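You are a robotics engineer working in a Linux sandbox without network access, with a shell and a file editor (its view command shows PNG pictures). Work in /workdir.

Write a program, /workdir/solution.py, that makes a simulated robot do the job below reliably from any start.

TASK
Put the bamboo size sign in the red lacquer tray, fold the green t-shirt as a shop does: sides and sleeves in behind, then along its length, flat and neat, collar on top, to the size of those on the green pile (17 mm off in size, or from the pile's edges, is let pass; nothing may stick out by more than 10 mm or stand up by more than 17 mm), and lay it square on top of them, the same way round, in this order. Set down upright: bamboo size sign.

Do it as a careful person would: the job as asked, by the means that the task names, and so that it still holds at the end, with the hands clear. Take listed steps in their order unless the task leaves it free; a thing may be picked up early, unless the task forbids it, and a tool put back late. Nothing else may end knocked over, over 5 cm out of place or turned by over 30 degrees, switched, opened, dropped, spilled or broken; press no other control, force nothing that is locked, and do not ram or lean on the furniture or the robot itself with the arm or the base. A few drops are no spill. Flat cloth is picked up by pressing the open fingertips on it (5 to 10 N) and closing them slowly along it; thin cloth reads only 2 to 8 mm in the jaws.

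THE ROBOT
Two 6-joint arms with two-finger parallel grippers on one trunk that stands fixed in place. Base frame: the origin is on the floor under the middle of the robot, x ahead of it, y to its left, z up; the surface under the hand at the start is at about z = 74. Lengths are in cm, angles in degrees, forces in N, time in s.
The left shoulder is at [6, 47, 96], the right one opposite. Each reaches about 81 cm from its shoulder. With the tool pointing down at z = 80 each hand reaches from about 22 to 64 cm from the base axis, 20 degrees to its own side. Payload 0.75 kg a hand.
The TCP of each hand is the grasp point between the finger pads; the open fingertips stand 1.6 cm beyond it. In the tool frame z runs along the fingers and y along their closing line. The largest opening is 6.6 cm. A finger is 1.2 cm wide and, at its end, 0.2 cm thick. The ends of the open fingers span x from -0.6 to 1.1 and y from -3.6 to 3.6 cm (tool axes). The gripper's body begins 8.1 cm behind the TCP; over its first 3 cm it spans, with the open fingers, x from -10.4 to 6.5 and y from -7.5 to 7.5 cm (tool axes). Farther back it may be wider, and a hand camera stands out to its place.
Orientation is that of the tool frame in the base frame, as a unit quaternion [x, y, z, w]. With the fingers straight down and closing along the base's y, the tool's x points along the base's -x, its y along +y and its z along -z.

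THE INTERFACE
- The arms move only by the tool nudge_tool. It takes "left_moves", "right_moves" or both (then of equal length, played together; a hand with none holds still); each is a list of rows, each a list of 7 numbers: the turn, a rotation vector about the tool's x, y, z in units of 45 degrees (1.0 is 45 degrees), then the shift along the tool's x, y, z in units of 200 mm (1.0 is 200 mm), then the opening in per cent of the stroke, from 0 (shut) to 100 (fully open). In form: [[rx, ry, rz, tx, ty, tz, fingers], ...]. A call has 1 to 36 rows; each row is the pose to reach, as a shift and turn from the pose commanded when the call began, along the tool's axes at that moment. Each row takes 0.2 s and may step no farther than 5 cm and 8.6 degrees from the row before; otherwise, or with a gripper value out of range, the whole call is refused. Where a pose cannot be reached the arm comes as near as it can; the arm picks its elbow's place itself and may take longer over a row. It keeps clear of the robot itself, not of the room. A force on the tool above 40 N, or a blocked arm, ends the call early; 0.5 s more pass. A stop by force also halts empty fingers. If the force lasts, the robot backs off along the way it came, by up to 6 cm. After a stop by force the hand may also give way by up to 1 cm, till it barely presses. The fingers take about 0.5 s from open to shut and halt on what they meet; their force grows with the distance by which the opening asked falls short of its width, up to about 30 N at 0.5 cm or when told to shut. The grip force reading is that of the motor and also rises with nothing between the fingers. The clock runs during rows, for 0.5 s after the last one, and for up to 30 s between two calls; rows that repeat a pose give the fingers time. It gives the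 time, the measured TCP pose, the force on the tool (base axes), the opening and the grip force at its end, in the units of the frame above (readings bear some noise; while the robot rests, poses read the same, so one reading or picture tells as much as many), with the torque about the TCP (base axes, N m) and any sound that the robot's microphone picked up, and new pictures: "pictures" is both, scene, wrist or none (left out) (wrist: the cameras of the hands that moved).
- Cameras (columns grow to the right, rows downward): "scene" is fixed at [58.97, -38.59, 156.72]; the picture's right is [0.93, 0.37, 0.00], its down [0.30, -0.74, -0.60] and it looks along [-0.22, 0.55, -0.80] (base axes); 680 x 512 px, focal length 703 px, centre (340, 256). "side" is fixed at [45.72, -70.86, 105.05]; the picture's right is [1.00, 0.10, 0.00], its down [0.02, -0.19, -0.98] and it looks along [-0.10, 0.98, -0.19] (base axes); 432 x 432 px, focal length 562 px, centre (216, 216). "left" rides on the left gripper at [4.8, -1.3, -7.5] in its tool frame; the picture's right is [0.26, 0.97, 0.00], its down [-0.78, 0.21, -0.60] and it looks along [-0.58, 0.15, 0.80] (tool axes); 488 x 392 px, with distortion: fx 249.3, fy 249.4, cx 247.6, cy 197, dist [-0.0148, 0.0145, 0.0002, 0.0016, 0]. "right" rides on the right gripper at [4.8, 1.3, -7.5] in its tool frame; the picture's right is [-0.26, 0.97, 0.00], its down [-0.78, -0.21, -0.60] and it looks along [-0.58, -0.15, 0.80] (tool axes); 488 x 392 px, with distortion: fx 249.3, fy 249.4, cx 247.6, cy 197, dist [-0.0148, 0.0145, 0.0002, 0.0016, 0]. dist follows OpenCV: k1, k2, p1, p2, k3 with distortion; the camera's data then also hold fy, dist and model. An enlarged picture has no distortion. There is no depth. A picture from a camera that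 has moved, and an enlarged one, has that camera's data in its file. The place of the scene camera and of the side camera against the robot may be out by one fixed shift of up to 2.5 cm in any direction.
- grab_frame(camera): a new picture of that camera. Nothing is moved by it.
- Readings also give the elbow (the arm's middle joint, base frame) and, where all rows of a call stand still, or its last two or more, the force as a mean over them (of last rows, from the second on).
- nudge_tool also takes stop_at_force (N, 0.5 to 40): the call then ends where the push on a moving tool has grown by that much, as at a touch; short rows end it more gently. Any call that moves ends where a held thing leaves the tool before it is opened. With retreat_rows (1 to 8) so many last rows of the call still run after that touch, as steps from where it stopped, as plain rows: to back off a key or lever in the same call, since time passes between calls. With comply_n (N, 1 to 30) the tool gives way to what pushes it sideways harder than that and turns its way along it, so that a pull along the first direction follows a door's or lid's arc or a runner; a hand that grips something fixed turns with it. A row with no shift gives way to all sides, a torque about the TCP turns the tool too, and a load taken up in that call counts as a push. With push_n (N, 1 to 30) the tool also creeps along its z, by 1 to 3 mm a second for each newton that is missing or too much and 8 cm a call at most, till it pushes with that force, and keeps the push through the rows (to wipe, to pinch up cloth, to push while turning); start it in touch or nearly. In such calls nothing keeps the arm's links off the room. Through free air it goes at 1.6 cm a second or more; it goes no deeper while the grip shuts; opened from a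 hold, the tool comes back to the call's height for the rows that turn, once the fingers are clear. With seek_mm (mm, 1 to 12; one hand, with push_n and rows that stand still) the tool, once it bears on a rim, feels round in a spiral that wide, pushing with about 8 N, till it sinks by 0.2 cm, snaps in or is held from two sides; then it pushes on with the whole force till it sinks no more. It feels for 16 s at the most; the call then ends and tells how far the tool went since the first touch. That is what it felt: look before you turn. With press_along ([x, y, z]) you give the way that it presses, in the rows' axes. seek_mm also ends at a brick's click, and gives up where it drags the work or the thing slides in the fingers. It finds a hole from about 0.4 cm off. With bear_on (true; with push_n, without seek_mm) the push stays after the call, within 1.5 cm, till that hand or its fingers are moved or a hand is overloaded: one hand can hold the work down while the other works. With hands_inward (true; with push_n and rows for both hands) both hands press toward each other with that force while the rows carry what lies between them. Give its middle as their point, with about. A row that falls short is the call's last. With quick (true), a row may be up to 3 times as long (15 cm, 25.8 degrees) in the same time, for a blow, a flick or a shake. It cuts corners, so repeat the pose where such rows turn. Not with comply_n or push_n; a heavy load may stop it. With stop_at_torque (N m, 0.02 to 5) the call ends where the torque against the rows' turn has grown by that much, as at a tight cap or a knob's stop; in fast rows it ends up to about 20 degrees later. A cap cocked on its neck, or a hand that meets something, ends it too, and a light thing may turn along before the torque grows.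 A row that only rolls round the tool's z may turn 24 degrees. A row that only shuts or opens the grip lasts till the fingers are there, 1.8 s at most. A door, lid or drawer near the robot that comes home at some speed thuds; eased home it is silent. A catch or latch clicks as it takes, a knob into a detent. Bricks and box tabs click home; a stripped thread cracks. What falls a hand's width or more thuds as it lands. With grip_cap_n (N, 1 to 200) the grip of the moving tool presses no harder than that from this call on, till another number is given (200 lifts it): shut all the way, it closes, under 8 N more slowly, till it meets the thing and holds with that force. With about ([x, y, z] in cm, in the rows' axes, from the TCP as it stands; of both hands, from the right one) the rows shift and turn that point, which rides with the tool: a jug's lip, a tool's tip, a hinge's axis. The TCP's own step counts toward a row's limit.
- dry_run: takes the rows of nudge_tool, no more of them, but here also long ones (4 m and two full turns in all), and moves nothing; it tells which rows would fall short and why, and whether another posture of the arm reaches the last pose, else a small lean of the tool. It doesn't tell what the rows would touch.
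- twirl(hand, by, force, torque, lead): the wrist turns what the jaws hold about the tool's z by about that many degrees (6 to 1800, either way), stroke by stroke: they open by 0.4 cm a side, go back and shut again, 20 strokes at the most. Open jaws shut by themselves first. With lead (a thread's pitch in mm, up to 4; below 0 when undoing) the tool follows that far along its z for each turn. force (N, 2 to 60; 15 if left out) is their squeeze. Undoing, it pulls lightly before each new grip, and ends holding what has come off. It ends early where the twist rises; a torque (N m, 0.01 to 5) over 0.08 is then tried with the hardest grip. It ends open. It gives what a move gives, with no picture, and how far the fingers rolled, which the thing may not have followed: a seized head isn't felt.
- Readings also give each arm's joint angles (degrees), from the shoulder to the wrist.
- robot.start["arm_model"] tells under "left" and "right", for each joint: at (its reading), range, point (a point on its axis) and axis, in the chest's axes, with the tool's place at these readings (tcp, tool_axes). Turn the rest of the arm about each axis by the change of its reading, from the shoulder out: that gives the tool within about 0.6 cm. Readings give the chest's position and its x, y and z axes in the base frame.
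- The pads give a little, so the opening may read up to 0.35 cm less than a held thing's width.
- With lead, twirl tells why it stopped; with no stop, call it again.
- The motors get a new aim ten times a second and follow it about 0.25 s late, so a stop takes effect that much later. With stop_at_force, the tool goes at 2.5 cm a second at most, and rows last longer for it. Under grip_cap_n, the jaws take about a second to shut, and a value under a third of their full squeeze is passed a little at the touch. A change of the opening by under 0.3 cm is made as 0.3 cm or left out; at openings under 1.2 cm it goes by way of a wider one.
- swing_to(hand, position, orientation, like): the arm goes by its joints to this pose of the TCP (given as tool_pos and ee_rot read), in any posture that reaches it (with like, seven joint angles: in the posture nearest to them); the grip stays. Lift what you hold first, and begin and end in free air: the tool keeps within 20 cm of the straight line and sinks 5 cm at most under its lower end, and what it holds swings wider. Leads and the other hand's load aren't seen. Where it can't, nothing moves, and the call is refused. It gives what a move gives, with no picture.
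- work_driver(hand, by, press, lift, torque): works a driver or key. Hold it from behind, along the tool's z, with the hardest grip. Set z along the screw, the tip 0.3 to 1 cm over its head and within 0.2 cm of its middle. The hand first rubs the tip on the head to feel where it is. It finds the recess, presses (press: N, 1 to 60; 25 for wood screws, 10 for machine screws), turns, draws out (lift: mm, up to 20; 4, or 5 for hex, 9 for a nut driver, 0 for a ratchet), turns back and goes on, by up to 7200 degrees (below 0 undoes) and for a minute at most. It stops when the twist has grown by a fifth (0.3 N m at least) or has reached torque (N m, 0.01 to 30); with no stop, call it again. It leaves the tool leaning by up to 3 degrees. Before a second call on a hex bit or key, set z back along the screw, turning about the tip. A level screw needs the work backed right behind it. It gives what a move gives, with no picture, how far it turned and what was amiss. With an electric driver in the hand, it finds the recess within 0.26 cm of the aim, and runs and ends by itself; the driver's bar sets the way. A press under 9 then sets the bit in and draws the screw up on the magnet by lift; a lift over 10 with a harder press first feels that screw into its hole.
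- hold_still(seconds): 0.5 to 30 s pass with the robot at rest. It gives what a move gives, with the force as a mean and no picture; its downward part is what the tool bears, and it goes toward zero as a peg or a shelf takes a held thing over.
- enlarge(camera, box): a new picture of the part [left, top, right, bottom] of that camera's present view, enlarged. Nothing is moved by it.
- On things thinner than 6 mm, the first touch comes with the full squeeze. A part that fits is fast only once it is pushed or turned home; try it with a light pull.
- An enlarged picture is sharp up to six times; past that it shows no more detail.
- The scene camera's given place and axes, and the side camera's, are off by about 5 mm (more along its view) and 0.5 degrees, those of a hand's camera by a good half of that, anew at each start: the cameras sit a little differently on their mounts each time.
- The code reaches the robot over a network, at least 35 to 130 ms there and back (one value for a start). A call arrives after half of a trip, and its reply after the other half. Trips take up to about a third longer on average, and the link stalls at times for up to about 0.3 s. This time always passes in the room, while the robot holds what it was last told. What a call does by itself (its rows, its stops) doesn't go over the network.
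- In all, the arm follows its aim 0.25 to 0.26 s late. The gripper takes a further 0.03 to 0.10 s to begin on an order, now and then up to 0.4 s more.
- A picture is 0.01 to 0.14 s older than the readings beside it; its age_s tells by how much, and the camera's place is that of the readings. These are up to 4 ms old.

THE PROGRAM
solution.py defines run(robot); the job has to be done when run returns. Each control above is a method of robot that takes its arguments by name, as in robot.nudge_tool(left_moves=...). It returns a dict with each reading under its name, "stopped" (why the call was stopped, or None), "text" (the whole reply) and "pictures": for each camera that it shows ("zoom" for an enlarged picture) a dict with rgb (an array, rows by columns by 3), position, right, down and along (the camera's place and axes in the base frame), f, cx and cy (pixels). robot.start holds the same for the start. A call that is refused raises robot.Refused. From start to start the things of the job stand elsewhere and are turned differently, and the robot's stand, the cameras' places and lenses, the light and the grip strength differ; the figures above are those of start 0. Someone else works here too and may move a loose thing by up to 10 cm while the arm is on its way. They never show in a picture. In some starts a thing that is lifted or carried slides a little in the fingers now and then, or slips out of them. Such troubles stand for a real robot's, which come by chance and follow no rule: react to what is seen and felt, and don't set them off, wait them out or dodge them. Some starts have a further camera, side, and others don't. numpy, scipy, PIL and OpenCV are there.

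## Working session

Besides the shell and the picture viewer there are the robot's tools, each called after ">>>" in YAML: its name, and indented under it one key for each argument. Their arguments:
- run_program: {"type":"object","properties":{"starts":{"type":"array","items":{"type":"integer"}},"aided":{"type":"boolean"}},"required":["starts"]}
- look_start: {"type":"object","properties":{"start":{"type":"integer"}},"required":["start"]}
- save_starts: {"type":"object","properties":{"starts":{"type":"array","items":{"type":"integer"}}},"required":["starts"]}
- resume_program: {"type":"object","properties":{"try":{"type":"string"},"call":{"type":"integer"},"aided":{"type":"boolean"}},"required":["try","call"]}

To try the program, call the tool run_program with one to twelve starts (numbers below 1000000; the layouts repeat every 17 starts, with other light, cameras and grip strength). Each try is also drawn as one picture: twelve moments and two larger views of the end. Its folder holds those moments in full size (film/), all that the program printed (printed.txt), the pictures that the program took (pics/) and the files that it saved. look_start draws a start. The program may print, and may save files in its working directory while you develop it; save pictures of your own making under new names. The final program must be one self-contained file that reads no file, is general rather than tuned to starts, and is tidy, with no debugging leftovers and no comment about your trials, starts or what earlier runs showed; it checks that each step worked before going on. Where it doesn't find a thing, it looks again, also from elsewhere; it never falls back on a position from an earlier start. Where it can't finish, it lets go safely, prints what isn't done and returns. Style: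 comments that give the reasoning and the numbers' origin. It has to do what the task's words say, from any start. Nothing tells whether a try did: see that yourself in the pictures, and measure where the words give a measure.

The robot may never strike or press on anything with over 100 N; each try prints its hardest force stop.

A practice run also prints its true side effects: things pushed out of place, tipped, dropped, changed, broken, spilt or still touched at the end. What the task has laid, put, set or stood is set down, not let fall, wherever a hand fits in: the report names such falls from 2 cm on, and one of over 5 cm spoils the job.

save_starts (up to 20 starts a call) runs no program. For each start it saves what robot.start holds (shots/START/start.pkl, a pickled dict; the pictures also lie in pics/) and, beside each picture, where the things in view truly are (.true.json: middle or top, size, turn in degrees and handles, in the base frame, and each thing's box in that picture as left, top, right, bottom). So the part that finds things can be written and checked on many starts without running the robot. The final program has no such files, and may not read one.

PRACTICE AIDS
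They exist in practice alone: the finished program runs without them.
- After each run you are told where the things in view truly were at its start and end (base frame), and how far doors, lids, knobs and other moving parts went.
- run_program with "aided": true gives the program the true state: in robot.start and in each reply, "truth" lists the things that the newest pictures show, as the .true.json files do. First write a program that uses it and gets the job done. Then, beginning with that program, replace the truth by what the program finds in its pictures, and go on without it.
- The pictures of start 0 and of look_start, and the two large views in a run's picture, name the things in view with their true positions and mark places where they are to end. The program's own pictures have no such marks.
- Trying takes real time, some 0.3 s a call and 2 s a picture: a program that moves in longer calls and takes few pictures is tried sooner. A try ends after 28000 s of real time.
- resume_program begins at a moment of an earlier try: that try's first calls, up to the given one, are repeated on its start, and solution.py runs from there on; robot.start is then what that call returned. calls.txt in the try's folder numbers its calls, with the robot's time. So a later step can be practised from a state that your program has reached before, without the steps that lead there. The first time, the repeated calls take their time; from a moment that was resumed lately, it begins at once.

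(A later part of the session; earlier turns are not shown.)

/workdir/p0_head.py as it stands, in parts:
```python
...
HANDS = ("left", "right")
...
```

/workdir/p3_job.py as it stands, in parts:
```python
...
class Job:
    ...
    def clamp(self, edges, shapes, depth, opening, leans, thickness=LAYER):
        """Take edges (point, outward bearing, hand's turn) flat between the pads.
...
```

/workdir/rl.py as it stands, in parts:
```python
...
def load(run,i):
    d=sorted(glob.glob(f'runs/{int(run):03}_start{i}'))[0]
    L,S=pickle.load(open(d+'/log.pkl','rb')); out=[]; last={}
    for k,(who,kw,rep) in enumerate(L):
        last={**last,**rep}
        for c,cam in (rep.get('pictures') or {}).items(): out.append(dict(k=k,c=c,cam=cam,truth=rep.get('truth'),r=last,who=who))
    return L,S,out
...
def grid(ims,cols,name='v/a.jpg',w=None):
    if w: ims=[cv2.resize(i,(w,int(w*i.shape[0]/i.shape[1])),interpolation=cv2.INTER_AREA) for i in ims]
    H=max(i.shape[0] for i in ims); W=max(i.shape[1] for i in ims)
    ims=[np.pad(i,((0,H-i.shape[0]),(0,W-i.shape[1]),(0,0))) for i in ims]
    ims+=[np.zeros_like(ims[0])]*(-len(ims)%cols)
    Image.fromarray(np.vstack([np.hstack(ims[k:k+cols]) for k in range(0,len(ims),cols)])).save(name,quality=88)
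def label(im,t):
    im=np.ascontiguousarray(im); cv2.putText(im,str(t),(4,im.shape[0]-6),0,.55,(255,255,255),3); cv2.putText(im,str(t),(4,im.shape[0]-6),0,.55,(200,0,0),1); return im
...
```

```bash
cd /workdir && cat dev.py var.py rl.py sv.py tops.py; ls runs | tail -12; for s in 0 6 18; do echo == $s; sed -n '/fold_in_half/,$p' runs/011_start$s/log.txt | cut -c1-260; done
```

```text
# ================= development wrapper (not part of the final program)
import os, pickle, time, traceback
_f = open('log.txt', 'w') if 'runs' in os.getcwd() else None
def _log(*a): print(*a, file=_f, flush=True)
def note(*a): _log('  #', *[np.round(np.array(x, float), 2).tolist() if not isinstance(x, str) else x for x in a])
def startno(): return int(os.getcwd().split('start')[-1].split('_')[0])
class _Proxy:
    def __init__(s, r): s.r = r; s.start = r.start; s.Refused = r.Refused; s.L = [('start', {}, r.start)]; s.job = None
    def __getattr__(s, name):
        def call(**kw):
            rep = getattr(s.r, name)(**kw)
            who = [f.name for f in traceback.extract_stack()[:-1] if f.name not in ('send', '<genexpr>', 'move', '<dictcomp>', '<listcomp>', 'run', '<module>', '_run_code', '_run_module_as_main')][-3:]
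            s.L.append(('.'.join(who), kw, rep))
            if name != 'grab_frame':
                o = f"[{len(s.L)-1}] {'.'.join(who)} t={rep.get('time')}" + (f" STOP={rep['stopped']}" if rep.get('stopped') else '')
                for h in HANDS:
                    if h + '_moves' in kw or kw.get('hand') == h:
                        R = Rotation.from_quat(rep[h + '_ee_rot']).as_matrix()
                        o += f" | {h[0]} {(rep[h+'_tool_pos']+1.6*R[:,2]).round(1).tolist()} F={np.round(rep[h+'_force']).astype(int).tolist()} w={rep[h+'_width']} g={rep[h+'_gripper_force']:.0f}"
                x = [l for l in rep['text'].split('\n') if l and not l.startswith(('left_', 'right_', 'chest', 'time', 'left joints', 'right joints', 'picture'))]
                _log(o + (f'\n   TEXT {x}' if x else ''))
            return rep
        return call
_px = None
def snap(*cams):
    for c in cams:
        if c in _px.start['pictures']: _px.grab_frame(camera=c)
def stage(job, name):
    _px.job = job
    _log(f'== {name} (after call {len(_px.L)-1}) cpu={time.process_time():.1f}')
    _px.S.append((name, len(_px.L) - 1, dict(grey=dict(job.grey), errors=dict(job.errors), middle=job.middle, poses=[s.pose.copy() for s in (job.shirt, job.tray, job.sign, *job.pile)])))
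    if name == STOP_AT: raise Failed('stop here')
_run = run
def run(robot):
    global _px
    _px = _Proxy(robot); _px.S = []
    P.update(VARIANTS.get(startno(), {})); _log(P)
    try: _run(_px)
    except Exception: _log(traceback.format_exc())
    finally:
        if _f: pickle.dump((_px.L, _px.S), open('log.pkl', 'wb'))
STOP_AT = None
VARIANTS = {5: dict(sleeve_more=-1.2, arc=0.5, drop=2.8), 6: dict(arc=0.75, depth=3.2, scoop=(10, 22)), 19: dict(sleeve_z=1.6, hem_z=1.2, hem_more=2.0, end_lean=50), 39: dict(skew=10, sleeve_more=0.4, wipe_up=0.2)}
"""read a run's log"""
import pickle,glob,sys
from c2 import *
from vis import top,project
def load(run,i):
    d=sorted(glob.glob(f'runs/{int(run):03}_start{i}'))[0]
    L,S=pickle.load(open(d+'/log.pkl','rb')); out=[]; last={}
    for k,(who,kw,rep) in enumerate(L):
        last={**last,**rep}
        for c,cam in (rep.get('pictures') or {}).items(): out.append(dict(k=k,c=c,cam=cam,truth=rep.get('truth'),r=last,who=who))
    return L,S,out
def starts(run): return sorted(int(d.split('start')[-1]) for d in glob.glob(f'runs/{int(run):03}_start*'))
def grid(ims,cols,name='v/a.jpg',w=None):
    if w: ims=[cv2.resize(i,(w,int(w*i.shape[0]/i.shape[1])),interpolation=cv2.INTER_AREA) for i in ims]
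    H=max(i.shape[0] for i in ims); W=max(i.shape[1] for i in ims)
    ims=[np.pad(i,((0,H-i.shape[0]),(0,W-i.shape[1]),(0,0))) for i in ims]
    ims+=[np.zeros_like(ims[0])]*(-len(ims)%cols)
    Image.fromarray(np.vstack([np.hstack(ims[k:k+cols]) for k in range(0,len(ims),cols)])).save(name,quality=88)
def label(im,t):
    im=np.ascontiguousarray(im); cv2.putText(im,str(t),(4,im.shape[0]-6),0,.55,(255,255,255),3); cv2.putText(im,str(t),(4,im.shape[0]-6),0,.55,(200,0,0),1); return im
def mkview(p,st=None,fitted=False):
    c=p['c']; g=st['grey'][c] if st and c in st['grey'] else table_colour(p['cam'])
    piv=tip(p['r'],c) if c in HANDS else np.array(p['cam']['position'],float)
    if fitted: return View(p['cam'],g,piv,(.03,.05),st['errors'][c])
    return View(p['cam'],g,piv,(.6,2.5) if c in HANDS else (1.3,.5))

def tp(v,**k):
    o,ax=v.camera(); cam={**v.picture,'position':o,'right':ax[:,0],'down':ax[:,1],'along':ax[:,2]}; return top(cam,**k)
"""python3 sv.py RUN START cols w k1 k2 ... : pictures of calls; side/scene cropped about the green"""
from rl import *
def crop(p,half=19):
    im=p['cam']['rgb']
    if p['c'] in HANDS: return im
    T=[t for t in p['truth'] or [] if t['name']=='green t-shirt']
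    c=np.array(T[0]['centre']) if T else vec(38,5,78)
    u,v=project(p['cam'],c+[0,0,3]); d=(c-p['cam']['position'])@p['cam']['along']; r=int(half*p['cam']['f']/d); q=int(r*.8)
    im=np.pad(im,((300,300),(300,300),(0,0)))[int(v)+300-q:int(v)+300+q,int(u)+300-r:int(u)+300+r]
    return cv2.resize(im,(488,392),interpolation=cv2.INTER_CUBIC)
if __name__=='__main__':
    L,S,P=load(sys.argv[1],int(sys.argv[2])); K=list(map(int,sys.argv[5:]))
    if not K: print([(p['k'],p['c']) for p in P])
    else: grid([label(crop(p),f"{p['k']} {p['c']} {p['who'][-22:]}") for k in K for p in P if p['k']==k],int(sys.argv[3]),w=int(sys.argv[4]))
"""python3 tops.py RUN scale stage,stage starts... : top views at the lookout after each stage"""
from rl import *
run=int(sys.argv[1]); s=float(sys.argv[2]); names=sys.argv[3].split(','); ims=[]
I=list(map(int,sys.argv[4:])) or starts(run)
for n in names:
  for i in I:
    L,S,P=load(run,i); st=S[1][2]
    k=[j for j,x in enumerate(S) if n in x[0]]
    Q=[]
    if k:
        lo=S[k[0]][1]; hi=S[k[0]+1][1] if k[0]+1<len(S) else 1e9
        Q=[p for p in P if lo<p['k']<=hi and 'look' in p['who'] and p['c'] in HANDS][-2:]
    if len(Q)<2: ims.append(np.zeros((9,9,3),np.uint8)); continue
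    y0,y1=(-36,22) if n in('first','second','turn_shirt') else (-5,53) if n=='lay' else (-26,32)
    A,B=[tp(mkview(p,st,True),s=s,x0=16,x1=72,y0=y0,y1=y1,z=78.2 if n=='lay' else 74.8) for p in Q]
    c=int((y1+(8 if n in('first','second','turn_shirt') else 22))*s); A[:,c:]=B[:,c:]; ims.append(label(A,f'{i} {n}'))
grid(ims,min(len(I),max(1,int(1950/(58*s)))))
010_start39
010_start44
010_start5
010_start6
011_start0
011_start18
011_start19
011_start29
011_start39
011_start44
011_start5
011_start6
== 0
== fold_in_half (after call 70) cpu=1.8
  # strip 0.85 [65.14, -0.85, 180.08] [18.18, 16.71]
[71] clamp.hover.travel t=96.5 | l [62.7, 8.6, 83.9] F=[-11, 7, 1] w=5.1 g=0 | r [62.0, -9.9, 83.6] F=[-13, -6, 1] w=5.19 g=0
[72] fold_in_half.clamp.hover t=97.8 | l [63.0, 8.4, 77.6] F=[0, 0, 2] w=5.1 g=0 | r [62.3, -9.7, 76.7] F=[-11, -6, 2] w=5.19 g=0
  # hand error left [-0.02, -0.06, 0.06, -0.34, 0.26, -0.1] [0.13, 0.0, 0.0]
  # hand error right [-0.02, 0.05, -0.07, -0.07, -0.08, 0.16] [0.1, 0.0, 0.0]
[75] clamp.press.shift t=100.4 | l [62.6, 8.7, 74.9] F=[-3, 3, 6] w=5.08 g=0 | r [62.7, -9.5, 74.9] F=[6, 4, 8] w=5.16 g=0
[78] fold_in_half.clamp.shut t=102.4 | l [61.5, 6.7, 74.6] F=[-8, 5, 6] w=0.0 g=0 | r [61.9, -8.0, 74.7] F=[7, 3, 5] w=0.2 g=24
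[81] fold_in_half.carry t=106.6 | l [51.4, 6.4, 94.7] F=[-7, 3, 3] w=0.0 g=0 | r [51.0, -7.8, 94.6] F=[-8, -2, 1] w=0.2 g=24
[84] fold_in_half.carry t=110.0 | l [34.2, 6.6, 77.3] F=[2, 0, 1] w=0.0 g=0 | r [33.9, -7.7, 77.4] F=[2, 1, 1] w=0.2 g=24
[86] fold_in_half.let_go t=111.1 | l [34.1, 6.7, 77.2] F=[1, 0, 1] w=2.41 g=0 | r [33.9, -7.8, 77.2] F=[3, 1, 0] w=2.41 g=0
[88] fold_in_half.let_go.carry t=112.8 | l [32.0, 10.4, 84.6] F=[4, -4, -3] w=2.41 g=0 | r [31.4, -11.7, 84.4] F=[4, 4, -3] w=2.41 g=0
  # packet aim [40.0, -0.89, 180.08]
[89] fold_in_half.look.travel t=114.8 | l [31.0, 38.6, 116.4] F=[-5, 1, -5] w=6.61 g=0 | r [39.3, -37.0, 113.4] F=[-6, -2, -6] w=6.58 g=0
== lay_on_pile (after call 92) cpu=2.1
  # packet [38.91, -3.6, 176.22] [30.59, 17.54] [10.39, 6.42] [7.64, 10.63] [13.26, 17.97]
[93] clamp.hover.travel t=116.8 | l [24.9, -2.6, 84.5] F=[-2, 7, 0] w=6.61 g=0
[94] lay_on_pile.clamp.hover t=118.0 | l [25.2, -2.9, 78.6] F=[1, -2, 2] w=6.61 g=0
   TEXT ["left hand out of reach, approached as far as the arm can: row 3 (row 3: the arm would meet the robot's body; short by 0.6 cm and 0.0 degrees)"]
  # hand error left [0.17, 0.18, -0.14, 0.49, 0.35, 0.83] [0.09, 0.0, 0.0]
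[96] clamp.press.shift t=118.9 | l [25.2, -2.9, 78.6] F=[1, 0, 2] w=6.61 g=0
   TEXT ["left hand out of reach, approached as far as the arm can: row 1 (row 1: the arm would meet the robot's body; short by 1.1 cm and 0.0 degrees)"]
[98] lay_on_pile.clamp.shut t=119.8 | l [25.3, -2.8, 78.3] F=[1, -2, 2] w=5.51 g=0
   TEXT ["left hand out of reach, approached as far as the arm can: row 1 (row 1: the arm would meet the robot's body; short by 0.0 cm and 1.0 degrees)"]
[99] lay_on_pile.clamp.shut t=120.8 | l [25.2, -2.8, 78.3] F=[0, 1, 2] w=0.0 g=24
[101] lay_on_pile.carry t=121.8 | l [26.2, -2.8, 78.2] F=[1, -3, 6] w=0.0 g=24
   TEXT ["left hand out of reach, approached as far as the arm can: row 2 (row 2: the arm would meet the robot's body; short by 0.4 cm and 5.0 degrees)"]
[104] lay_on_pile.carry t=126.4 | l [20.0, 31.1, 106.9] F=[-1, -1, -3] w=0.0 g=24
[107] lay_on_pile.carry t=133.1 | l [43.6, 31.8, 79.5] F=[-10, 2, 2] w=0.0 g=24
  # end [-0.97, -0.5, -0.26]
[110] lay_on_pile.let_go t=134.3 | l [43.6, 31.8, 79.4] F=[-7, 2, 2] w=2.61 g=0
[112] lay_on_pile.let_go.carry t=136.4 | l [49.8, 32.5, 85.9] F=[0, 0, -3] w=2.61 g=0
[113] lay_on_pile.look.travel t=138.2 | l [30.4, 39.4, 115.6] F=[0, 0, -4] w=6.61 g=0 | r [39.5, -37.1, 113.5] F=[-3, -1, -1] w=6.58 g=0
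== 6
== fold_in_half (after call 70) cpu=2.0
  # strip 0.79 [65.78, -3.34, 176.54] [18.58, 18.01]
[71] clamp.hover.travel t=104.2 | l [63.3, 6.4, 83.6] F=[-9, 5, 0] w=5.38 g=0 | r [62.3, -12.0, 83.4] F=[-10, -6, 0] w=5.38 g=0
[72] fold_in_half.clamp.hover t=105.6 | l [63.8, 6.2, 76.9] F=[-10, 5, 3] w=5.38 g=0 | r [63.0, -11.7, 77.1] F=[0, -1, 2] w=5.38 g=0
  # hand error left [0.2, 0.15, 0.16, -0.34, -0.13, 0.32] [0.03, 0.0, 0.0]
  # hand error right [0.19, -0.03, 0.24, 0.44, -0.19, -0.24] [0.05, 0.0, 0.0]
[75] clamp.press.shift t=108.2 | l [63.6, 6.5, 75.2] F=[-1, 2, 6] w=5.34 g=0 | r [62.5, -12.0, 75.0] F=[6, 3, 7] w=5.34 g=0
[78] fold_in_half.clamp.shut t=110.1 | l [62.7, 4.5, 74.8] F=[1, 1, 4] w=0.21 g=19 | r [61.2, -9.9, 74.5] F=[-4, -1, 4] w=0.23 g=10
[81] fold_in_half.carry t=114.5 | l [51.8, 4.6, 94.5] F=[-7, 3, 2] w=0.21 g=19 | r [50.5, -9.4, 94.8] F=[-7, -2, 3] w=0.23 g=10
[84] fold_in_half.carry t=117.9 | l [34.5, 5.9, 76.5] F=[4, -3, -2] w=0.21 g=19 | r [33.4, -8.2, 77.8] F=[1, 0, 2] w=0.23 g=9
[86] fold_in_half.let_go t=119.0 | l [34.4, 6.0, 76.5] F=[0, 1, 0] w=2.39 g=0 | r [33.3, -8.3, 77.7] F=[1, 0, 1] w=2.41 g=0
[88] fold_in_half.let_go.carry t=120.6 | l [32.4, 9.9, 84.1] F=[4, -4, -4] w=2.39 g=0 | r [30.6, -12.0, 84.8] F=[4, 3, -4] w=2.41 g=0
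  # packet aim [40.04, -1.78, 176.54]
[89] fold_in_half.look.travel t=122.6 | l [30.9, 38.2, 115.9] F=[-4, 2, -5] w=6.55 g=0 | r [40.1, -37.3, 113.7] F=[-5, -2, -5] w=6.59 g=0
== lay_on_pile (after call 92) cpu=2.3
  # packet [39.81, -2.32, 173.61] [22.13, 19.72] [9.86, 9.79] [9.52, 10.27] [10.83, 11.28]
[93] clamp.hover.travel t=124.6 | l [29.1, -1.4, 84.0] F=[-3, 7, 0] w=6.55 g=0
[94] lay_on_pile.clamp.hover t=126.0 | l [29.4, -1.8, 77.3] F=[0, 0, 3] w=6.55 g=0
  # hand error left [0.62, 0.24, 0.15, 0.47, 0.07, -0.09] [0.23, 0.0, 0.0]
[96] clamp.press.shift t=128.5 | l [28.4, -1.2, 74.3] F=[-1, 3, 10] w=6.57 g=0
[98] lay_on_pile.clamp.shut t=130.3 | l [31.3, -1.7, 74.0] F=[0, 0, 5] w=0.0 g=17
[100] lay_on_pile.carry t=134.0 | l [42.3, -3.5, 98.4] F=[8, -11, 1] w=0.0 g=17
[103] lay_on_pile.carry t=137.9 | l [25.6, 30.8, 99.6] F=[2, -4, 1] w=0.0 g=17
[106] lay_on_pile.carry t=143.9 | l [41.3, 32.4, 79.8] F=[-7, 1, 2] w=0.0 g=17
  # end [0.1, -1.12, 0.27]
[109] lay_on_pile.let_go t=145.0 | l [41.5, 32.3, 79.5] F=[0, -1, 0] w=2.6 g=0
[111] lay_on_pile.let_go.carry t=147.1 | l [47.3, 33.2, 86.2] F=[2, 0, -4] w=2.6 g=0
[112] lay_on_pile.look.travel t=148.9 | l [31.3, 38.5, 115.7] F=[0, 1, -3] w=6.59 g=0 | r [40.2, -37.3, 113.8] F=[-1, 0, -1] w=6.59 g=0
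== 18
== fold_in_half (after call 71) cpu=1.8
  # strip 0.88 [65.28, -2.58, 178.55] [17.39, 17.68]
[72] clamp.hover.travel t=94.0 | l [63.2, 6.1, 83.8] F=[-8, 6, 1] w=5.08 g=0 | r [62.1, -11.9, 82.6] F=[-11, -7, 1] w=5.39 g=0
[73] fold_in_half.clamp.hover t=95.4 | l [63.5, 6.0, 77.3] F=[-1, 0, 2] w=5.08 g=0 | r [62.3, -11.9, 76.3] F=[0, 1, 2] w=5.39 g=0
  # hand error left [0.37, 0.04, 0.43, -1.97, -0.24, 1.55] [0.12, 0.0, 0.0]
  # hand error right [0.42, -0.27, 0.42, 0.93, -0.29, -0.39] [0.05, 0.0, 0.0]
[76] clamp.press.shift t=98.1 | l [62.6, 6.6, 74.8] F=[4, -1, 6] w=5.05 g=0 | r [62.3, -11.9, 74.6] F=[3, 1, 3] w=5.36 g=0
[79] fold_in_half.clamp.shut t=100.2 | l [61.7, 4.4, 74.7] F=[-9, 5, 9] w=0.22 g=24 | r [61.2, -10.9, 74.0] F=[-10, -8, 7] w=0.0 g=20
[82] fold_in_half.carry t=104.5 | l [51.7, 4.0, 94.1] F=[-8, 4, 1] w=0.22 g=24 | r [50.1, -9.9, 95.2] F=[-7, -2, 1] w=0.0 g=20
[85] fold_in_half.carry t=107.9 | l [34.5, 4.6, 76.9] F=[3, -2, 2] w=0.22 g=23 | r [32.4, -9.7, 78.1] F=[1, 1, 2] w=0.0 g=20
[87] fold_in_half.let_go t=109.1 | l [34.3, 4.6, 76.8] F=[3, -2, 1] w=2.42 g=0 | r [32.4, -9.8, 78.0] F=[2, 0, 2] w=2.39 g=0
[89] fold_in_half.let_go.carry t=110.8 | l [32.2, 8.6, 83.9] F=[5, -4, -4] w=2.42 g=0 | r [30.4, -13.5, 85.3] F=[4, 4, -4] w=2.39 g=0
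  # packet aim [40.01, -1.94, 178.55]
[90] fold_in_half.look.travel t=112.8 | l [31.3, 38.3, 115.2] F=[-4, 1, -5] w=6.57 g=0 | r [39.7, -37.6, 114.3] F=[-6, -2, -6] w=6.57 g=0
== lay_on_pile (after call 93) cpu=2.1
  # packet [41.07, 1.06, 182.36] [27.6, 17.67] [8.06, 9.47] [9.53, 8.28] [15.83, 12.44]
[94] clamp.hover.travel t=114.9 | l [28.7, 0.3, 83.9] F=[-3, 8, 0] w=6.57 g=0
[95] lay_on_pile.clamp.hover t=116.4 | l [29.0, -0.3, 77.5] F=[1, -2, 3] w=6.57 g=0
  # hand error left [0.5, 0.21, 0.23, -0.89, 0.39, -0.32] [0.2, 0.0, 0.0]
[97] clamp.press.shift t=117.5 | l [27.6, 0.2, 75.4] F=[1, -1, 2] w=6.57 g=0
   TEXT ["left hand out of reach, approached as far as the arm can: row 2 (row 2: the arm would meet the robot's body; short by 0.3 cm and 0.0 degrees)"]
[99] lay_on_pile.clamp.shut t=118.9 | l [27.6, 0.2, 75.2] F=[0, 1, 3] w=5.49 g=0
   TEXT ["left hand out of reach, approached as far as the arm can: row 1 (row 1: the arm would meet the robot's body; short by 0.1 cm and 1.0 degrees)"]
[100] lay_on_pile.clamp.shut t=120.0 | l [27.7, 0.3, 75.1] F=[2, -3, 1] w=0.0 g=18
[102] lay_on_pile.carry t=120.9 | l [27.9, 0.3, 75.2] F=[1, -2, 1] w=0.0 g=18
   TEXT ["left hand out of reach, approached as far as the arm can: row 1 (row 1: the arm would meet the robot's body; short by 0.9 cm and 6.0 degrees)"]
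[105] lay_on_pile.carry t=125.3 | l [20.9, 31.0, 104.2] F=[0, 0, -4] w=0.0 g=18
[108] lay_on_pile.carry t=131.8 | l [41.5, 29.6, 79.7] F=[-9, 2, 2] w=0.0 g=18
  # end [-0.67, -0.42, -0.09]
[111] lay_on_pile.let_go t=133.4 | l [41.6, 29.6, 79.6] F=[1, 0, 0] w=2.6 g=0
[113] lay_on_pile.let_go.carry t=135.6 | l [47.5, 29.5, 86.1] F=[-1, 1, -5] w=2.6 g=0
[114] lay_on_pile.look.travel t=137.5 | l [30.8, 39.2, 115.1] F=[0, 0, -4] w=6.6 g=0 | r [39.8, -37.7, 114.4] F=[-2, -1, -2] w=6.57 g=0
```

```bash
cd /workdir && python3 sv.py 11 0 4 480 73 76 79 70 74 77 80 83 && cp v/a.jpg v/b.jpg && python3 sv.py 11 6 4 480 73 76 79 82 83 85 87 92 95 97 99 90
```

```text
(no output)
```

View /workdir/v/b.jpg

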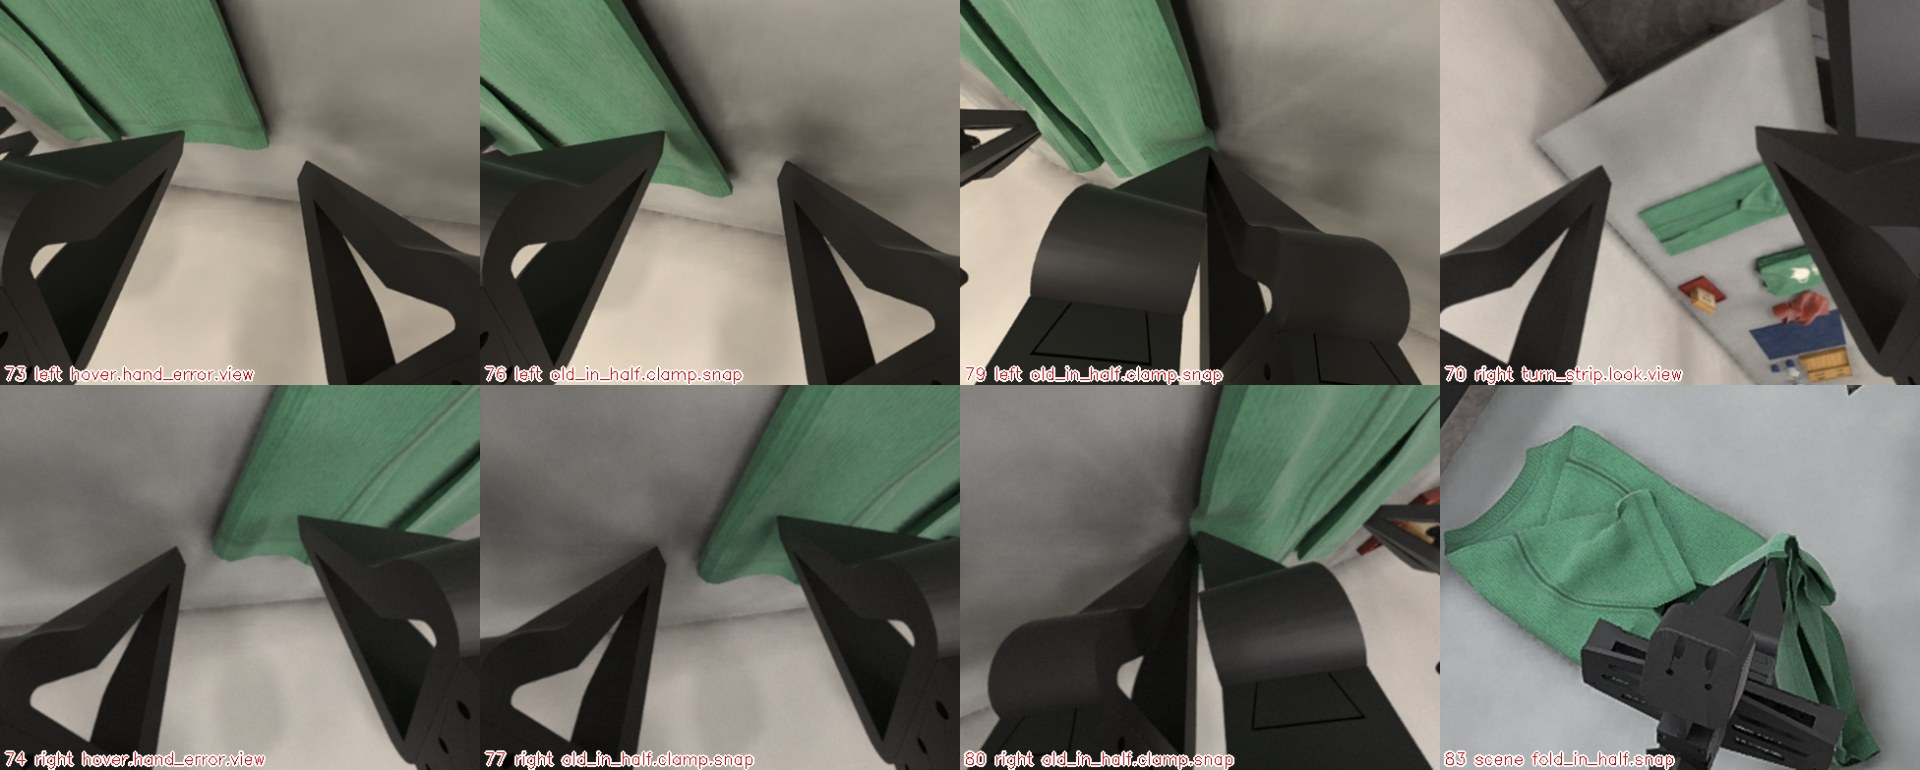

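View /workdir/v/a.jpg

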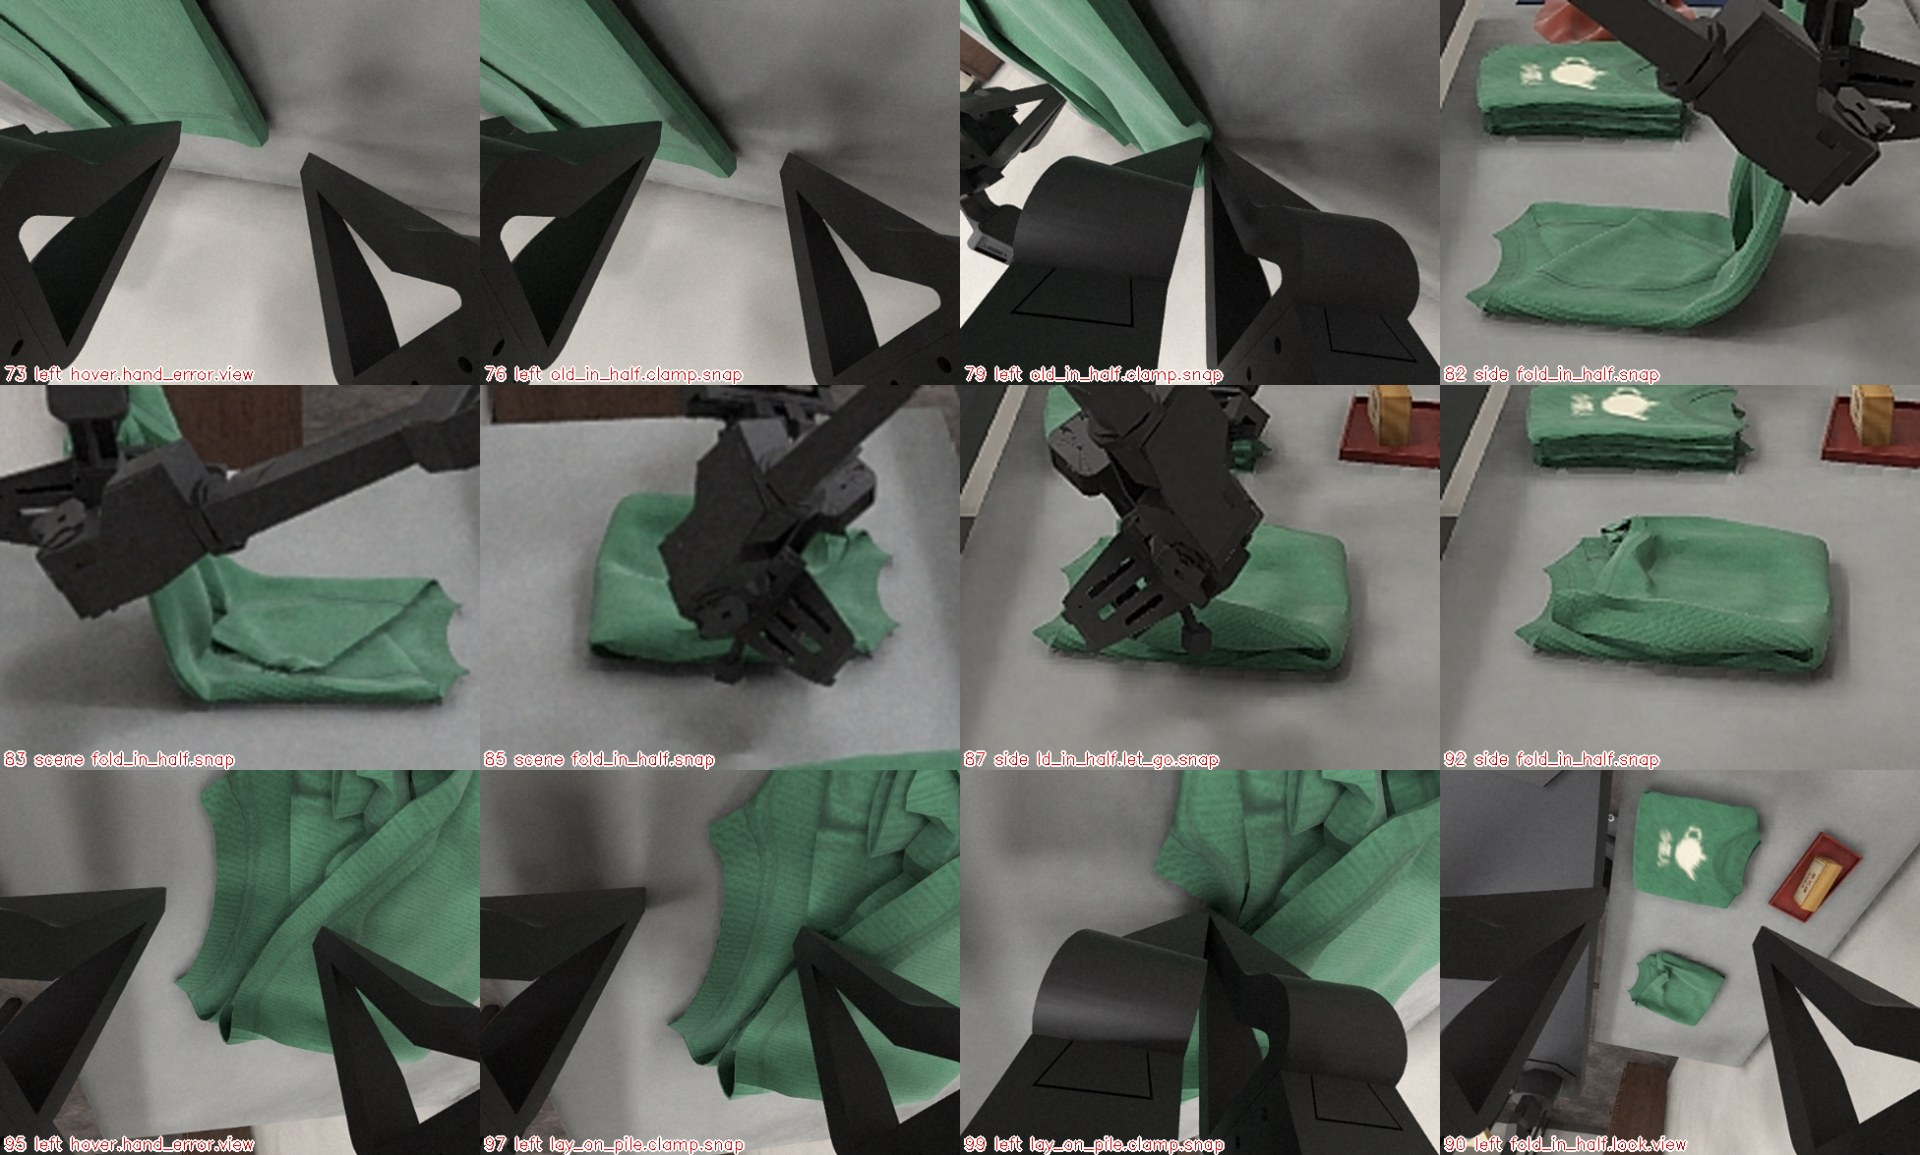

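```bash
cd /workdir && cat > t10.py <<'E'
from rl import *
ims=[]
def z(p,t):
    im=p['cam']['rgb'][60:260,130:380]; im=np.clip(255*(im/255.)**.7,0,255).astype(np.uint8)
    return label(cv2.resize(im,(325,260),interpolation=cv2.INTER_CUBIC),t)
for i in (5,19,29,39,18,44):
    L,S,P=load(11,i)
    Q=[p for p in P if 'fold_in_half.clamp.snap' in p['who']]
    for h in HANDS:
        for p in Q:
            if p['c']==h: ims.append(z(p,f"{i} {h} w={p['r'][h+'_width']}"))
    Q=[p for p in P if 'lay_on_pile.clamp.snap' in p['who']]
    ims+= [z(p,f"{i} end w={p['r']['left_width']}") for p in Q] or [ims[-1]*0]*2
grid(ims,6)
E
python3 t10.py; for s in 5 19 29 39 44; do echo == $s; sed -n '/== fold_in_half/,$p' runs/011_start$s/log.txt | grep -E "press|shut|STOP|strip|Error|carry" | cut -c1-220|head -8; done
```

```text
== 5
  # strip 0.79 [65.76, -1.69, 179.55] [17.81, 18.43]
[75] clamp.press.shift t=103.1 | l [62.9, 7.8, 75.1] F=[-12, 9, 7] w=5.11 g=0 | r [62.7, -10.4, 74.8] F=[0, 0, 8] w=5.18 g=0
[78] fold_in_half.clamp.shut t=105.4 | l [61.7, 5.4, 74.9] F=[2, -1, 4] w=0.0 g=3 | r [61.7, -8.6, 74.5] F=[-2, -1, 4] w=0.18 g=26
[81] fold_in_half.carry t=109.6 | l [51.4, 5.0, 94.6] F=[-7, 3, 2] w=0.0 g=3 | r [51.0, -8.5, 94.6] F=[-8, -3, 2] w=0.18 g=26
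[84] fold_in_half.carry t=112.9 | l [34.4, 5.3, 77.0] F=[1, 0, 2] w=0.0 g=3 | r [33.8, -8.1, 77.2] F=[2, 1, 1] w=0.18 g=26
[88] fold_in_half.let_go.carry t=115.5 | l [31.9, 8.9, 84.0] F=[5, -4, -4] w=2.41 g=0 | r [31.3, -12.0, 84.1] F=[4, 3, -4] w=2.37 g=0
[96] clamp.press.shift t=121.8 | l [27.3, -3.6, 76.4] F=[1, -1, 2] w=6.59 g=0
[98] lay_on_pile.clamp.shut t=123.2 | l [27.2, -3.6, 76.2] F=[1, -2, 2] w=5.51 g=0
== 19
  # strip 0.76 [66.24, -2.69, 176.57] [18.02, 18.87]
[75] clamp.press.shift t=97.6 | l [64.2, 7.3, 75.4] F=[-3, 1, 6] w=5.12 g=0 | r [62.6, -10.8, 74.8] F=[0, -1, 6] w=5.1 g=0
[78] fold_in_half.clamp.shut t=99.6 | l [62.8, 5.2, 74.7] F=[0, 0, 3] w=0.0 g=20 | r [61.7, -8.5, 74.5] F=[-8, -6, 7] w=0.27 g=26
[81] fold_in_half.carry t=103.7 | l [51.7, 6.0, 95.0] F=[-8, 4, 2] w=0.0 g=20 | r [50.3, -7.6, 94.5] F=[-6, -2, 2] w=0.22 g=25
[84] fold_in_half.carry t=107.0 | l [34.3, 7.2, 77.2] F=[3, -1, 0] w=0.0 g=20 | r [33.3, -6.5, 77.4] F=[2, 0, 2] w=0.22 g=26
[88] fold_in_half.let_go.carry t=114.2 | l [32.3, 11.1, 84.6] F=[6, -3, -4] w=2.39 g=0 | r [30.7, -10.5, 84.4] F=[4, 5, -3] w=2.44 g=0
[96] clamp.press.shift t=120.5 | l [27.7, -1.6, 76.0] F=[1, -2, 3] w=6.59 g=0
[98] lay_on_pile.clamp.shut t=121.8 | l [27.8, -1.5, 75.8] F=[2, -2, 2] w=5.49 g=0
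== 29
  # strip 0.81 [65.76, -1.55, 179.97] [18.1, 17.1]
[75] clamp.press.shift t=104.2 | l [62.8, 7.9, 74.8] F=[3, -1, 4] w=5.09 g=0 | r [63.7, -10.4, 75.3] F=[4, 3, 8] w=5.21 g=0
[78] fold_in_half.clamp.shut t=106.4 | l [61.5, 5.6, 74.4] F=[-6, 3, 5] w=0.0 g=26 | r [63.2, -9.4, 75.3] F=[-1, -2, 8] w=0.3 g=33
[81] fold_in_half.carry t=110.7 | l [51.0, 5.2, 94.6] F=[-8, 4, 2] w=0.0 g=26 | r [52.2, -8.4, 94.1] F=[-8, -2, 2] w=0.3 g=33
[84] fold_in_half.carry t=114.1 | l [33.9, 5.2, 77.3] F=[1, -1, 1] w=0.0 g=26 | r [34.9, -8.2, 76.8] F=[3, 1, 0] w=0.29 g=33
[88] fold_in_half.let_go.carry t=117.0 | l [31.6, 9.1, 84.3] F=[5, -4, -3] w=2.39 g=0 | r [32.5, -12.1, 84.1] F=[5, 3, -3] w=2.39 g=0
[96] clamp.press.shift t=123.3 | l [25.3, -3.1, 77.9] F=[0, 0, 2] w=6.59 g=0
[98] lay_on_pile.clamp.shut t=124.3 | l [25.4, -3.1, 77.8] F=[0, -1, 2] w=5.49 g=0
== 39
  # strip 0.8 [65.65, -1.23, 180.65] [18.53, 17.18]
[75] clamp.press.shift t=96.3 | l [62.8, 7.8, 75.1] F=[-6, 5, 7] w=5.34 g=0 | r [63.2, -10.0, 74.8] F=[3, 1, 7] w=5.07 g=0
[78] fold_in_half.clamp.shut t=98.2 | l [61.9, 6.4, 74.9] F=[-4, 2, 6] w=0.0 g=4 | r [61.9, -8.0, 74.5] F=[3, 1, 4] w=0.2 g=15
[81] fold_in_half.carry t=102.4 | l [51.7, 4.8, 94.5] F=[-7, 3, 2] w=0.0 g=4 | r [51.1, -8.2, 94.4] F=[-7, -2, 3] w=0.2 g=15
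[84] fold_in_half.carry t=105.7 | l [34.6, 4.9, 77.1] F=[2, -1, 2] w=0.0 g=4 | r [33.9, -8.3, 77.3] F=[2, 1, 1] w=0.2 g=15
[88] fold_in_half.let_go.carry t=108.3 | l [32.2, 8.6, 83.5] F=[5, -5, -5] w=2.42 g=0 | r [31.7, -12.3, 83.7] F=[4, 3, -4] w=2.38 g=0
[96] clamp.press.shift t=114.6 | l [27.4, -4.3, 76.0] F=[2, -4, 2] w=6.55 g=0
[98] lay_on_pile.clamp.shut t=115.4 | l [27.4, -4.2, 76.1] F=[0, 4, 2] w=5.46 g=0
== 44
  # strip 0.68 [66.46, -1.06, 179.8] [18.59, 16.32]
[75] clamp.press.shift t=98.5 | l [63.4, 8.3, 74.8] F=[3, -1, 7] w=5.07 g=0 | r [63.8, -21.0, 74.9] F=[0, 1, 5] w=5.15 g=0
[78] fold_in_half.clamp.shut t=100.4 | l [62.0, 6.0, 74.4] F=[-2, 1, 4] w=0.0 g=5 | r [63.4, -20.8, 74.8] F=[-4, -4, 6] w=0.0 g=19
[81] fold_in_half.carry t=104.6 | l [50.7, 6.1, 94.7] F=[-7, 2, 2] w=0.0 g=5 | r [51.5, -19.3, 94.8] F=[-7, 0, 2] w=0.0 g=20
[84] fold_in_half.carry t=108.0 | l [33.3, 6.4, 77.3] F=[3, -2, -2] w=0.0 g=5 | r [34.1, -19.1, 77.6] F=[1, 0, 2] w=0.0 g=20
[88] fold_in_half.let_go.carry t=110.0 | l [32.2, 7.9, 76.9] F=[5, -5, -4] w=2.41 g=0 | r [33.3, -19.8, 77.1] F=[4, 1, -5] w=2.41 g=0
```

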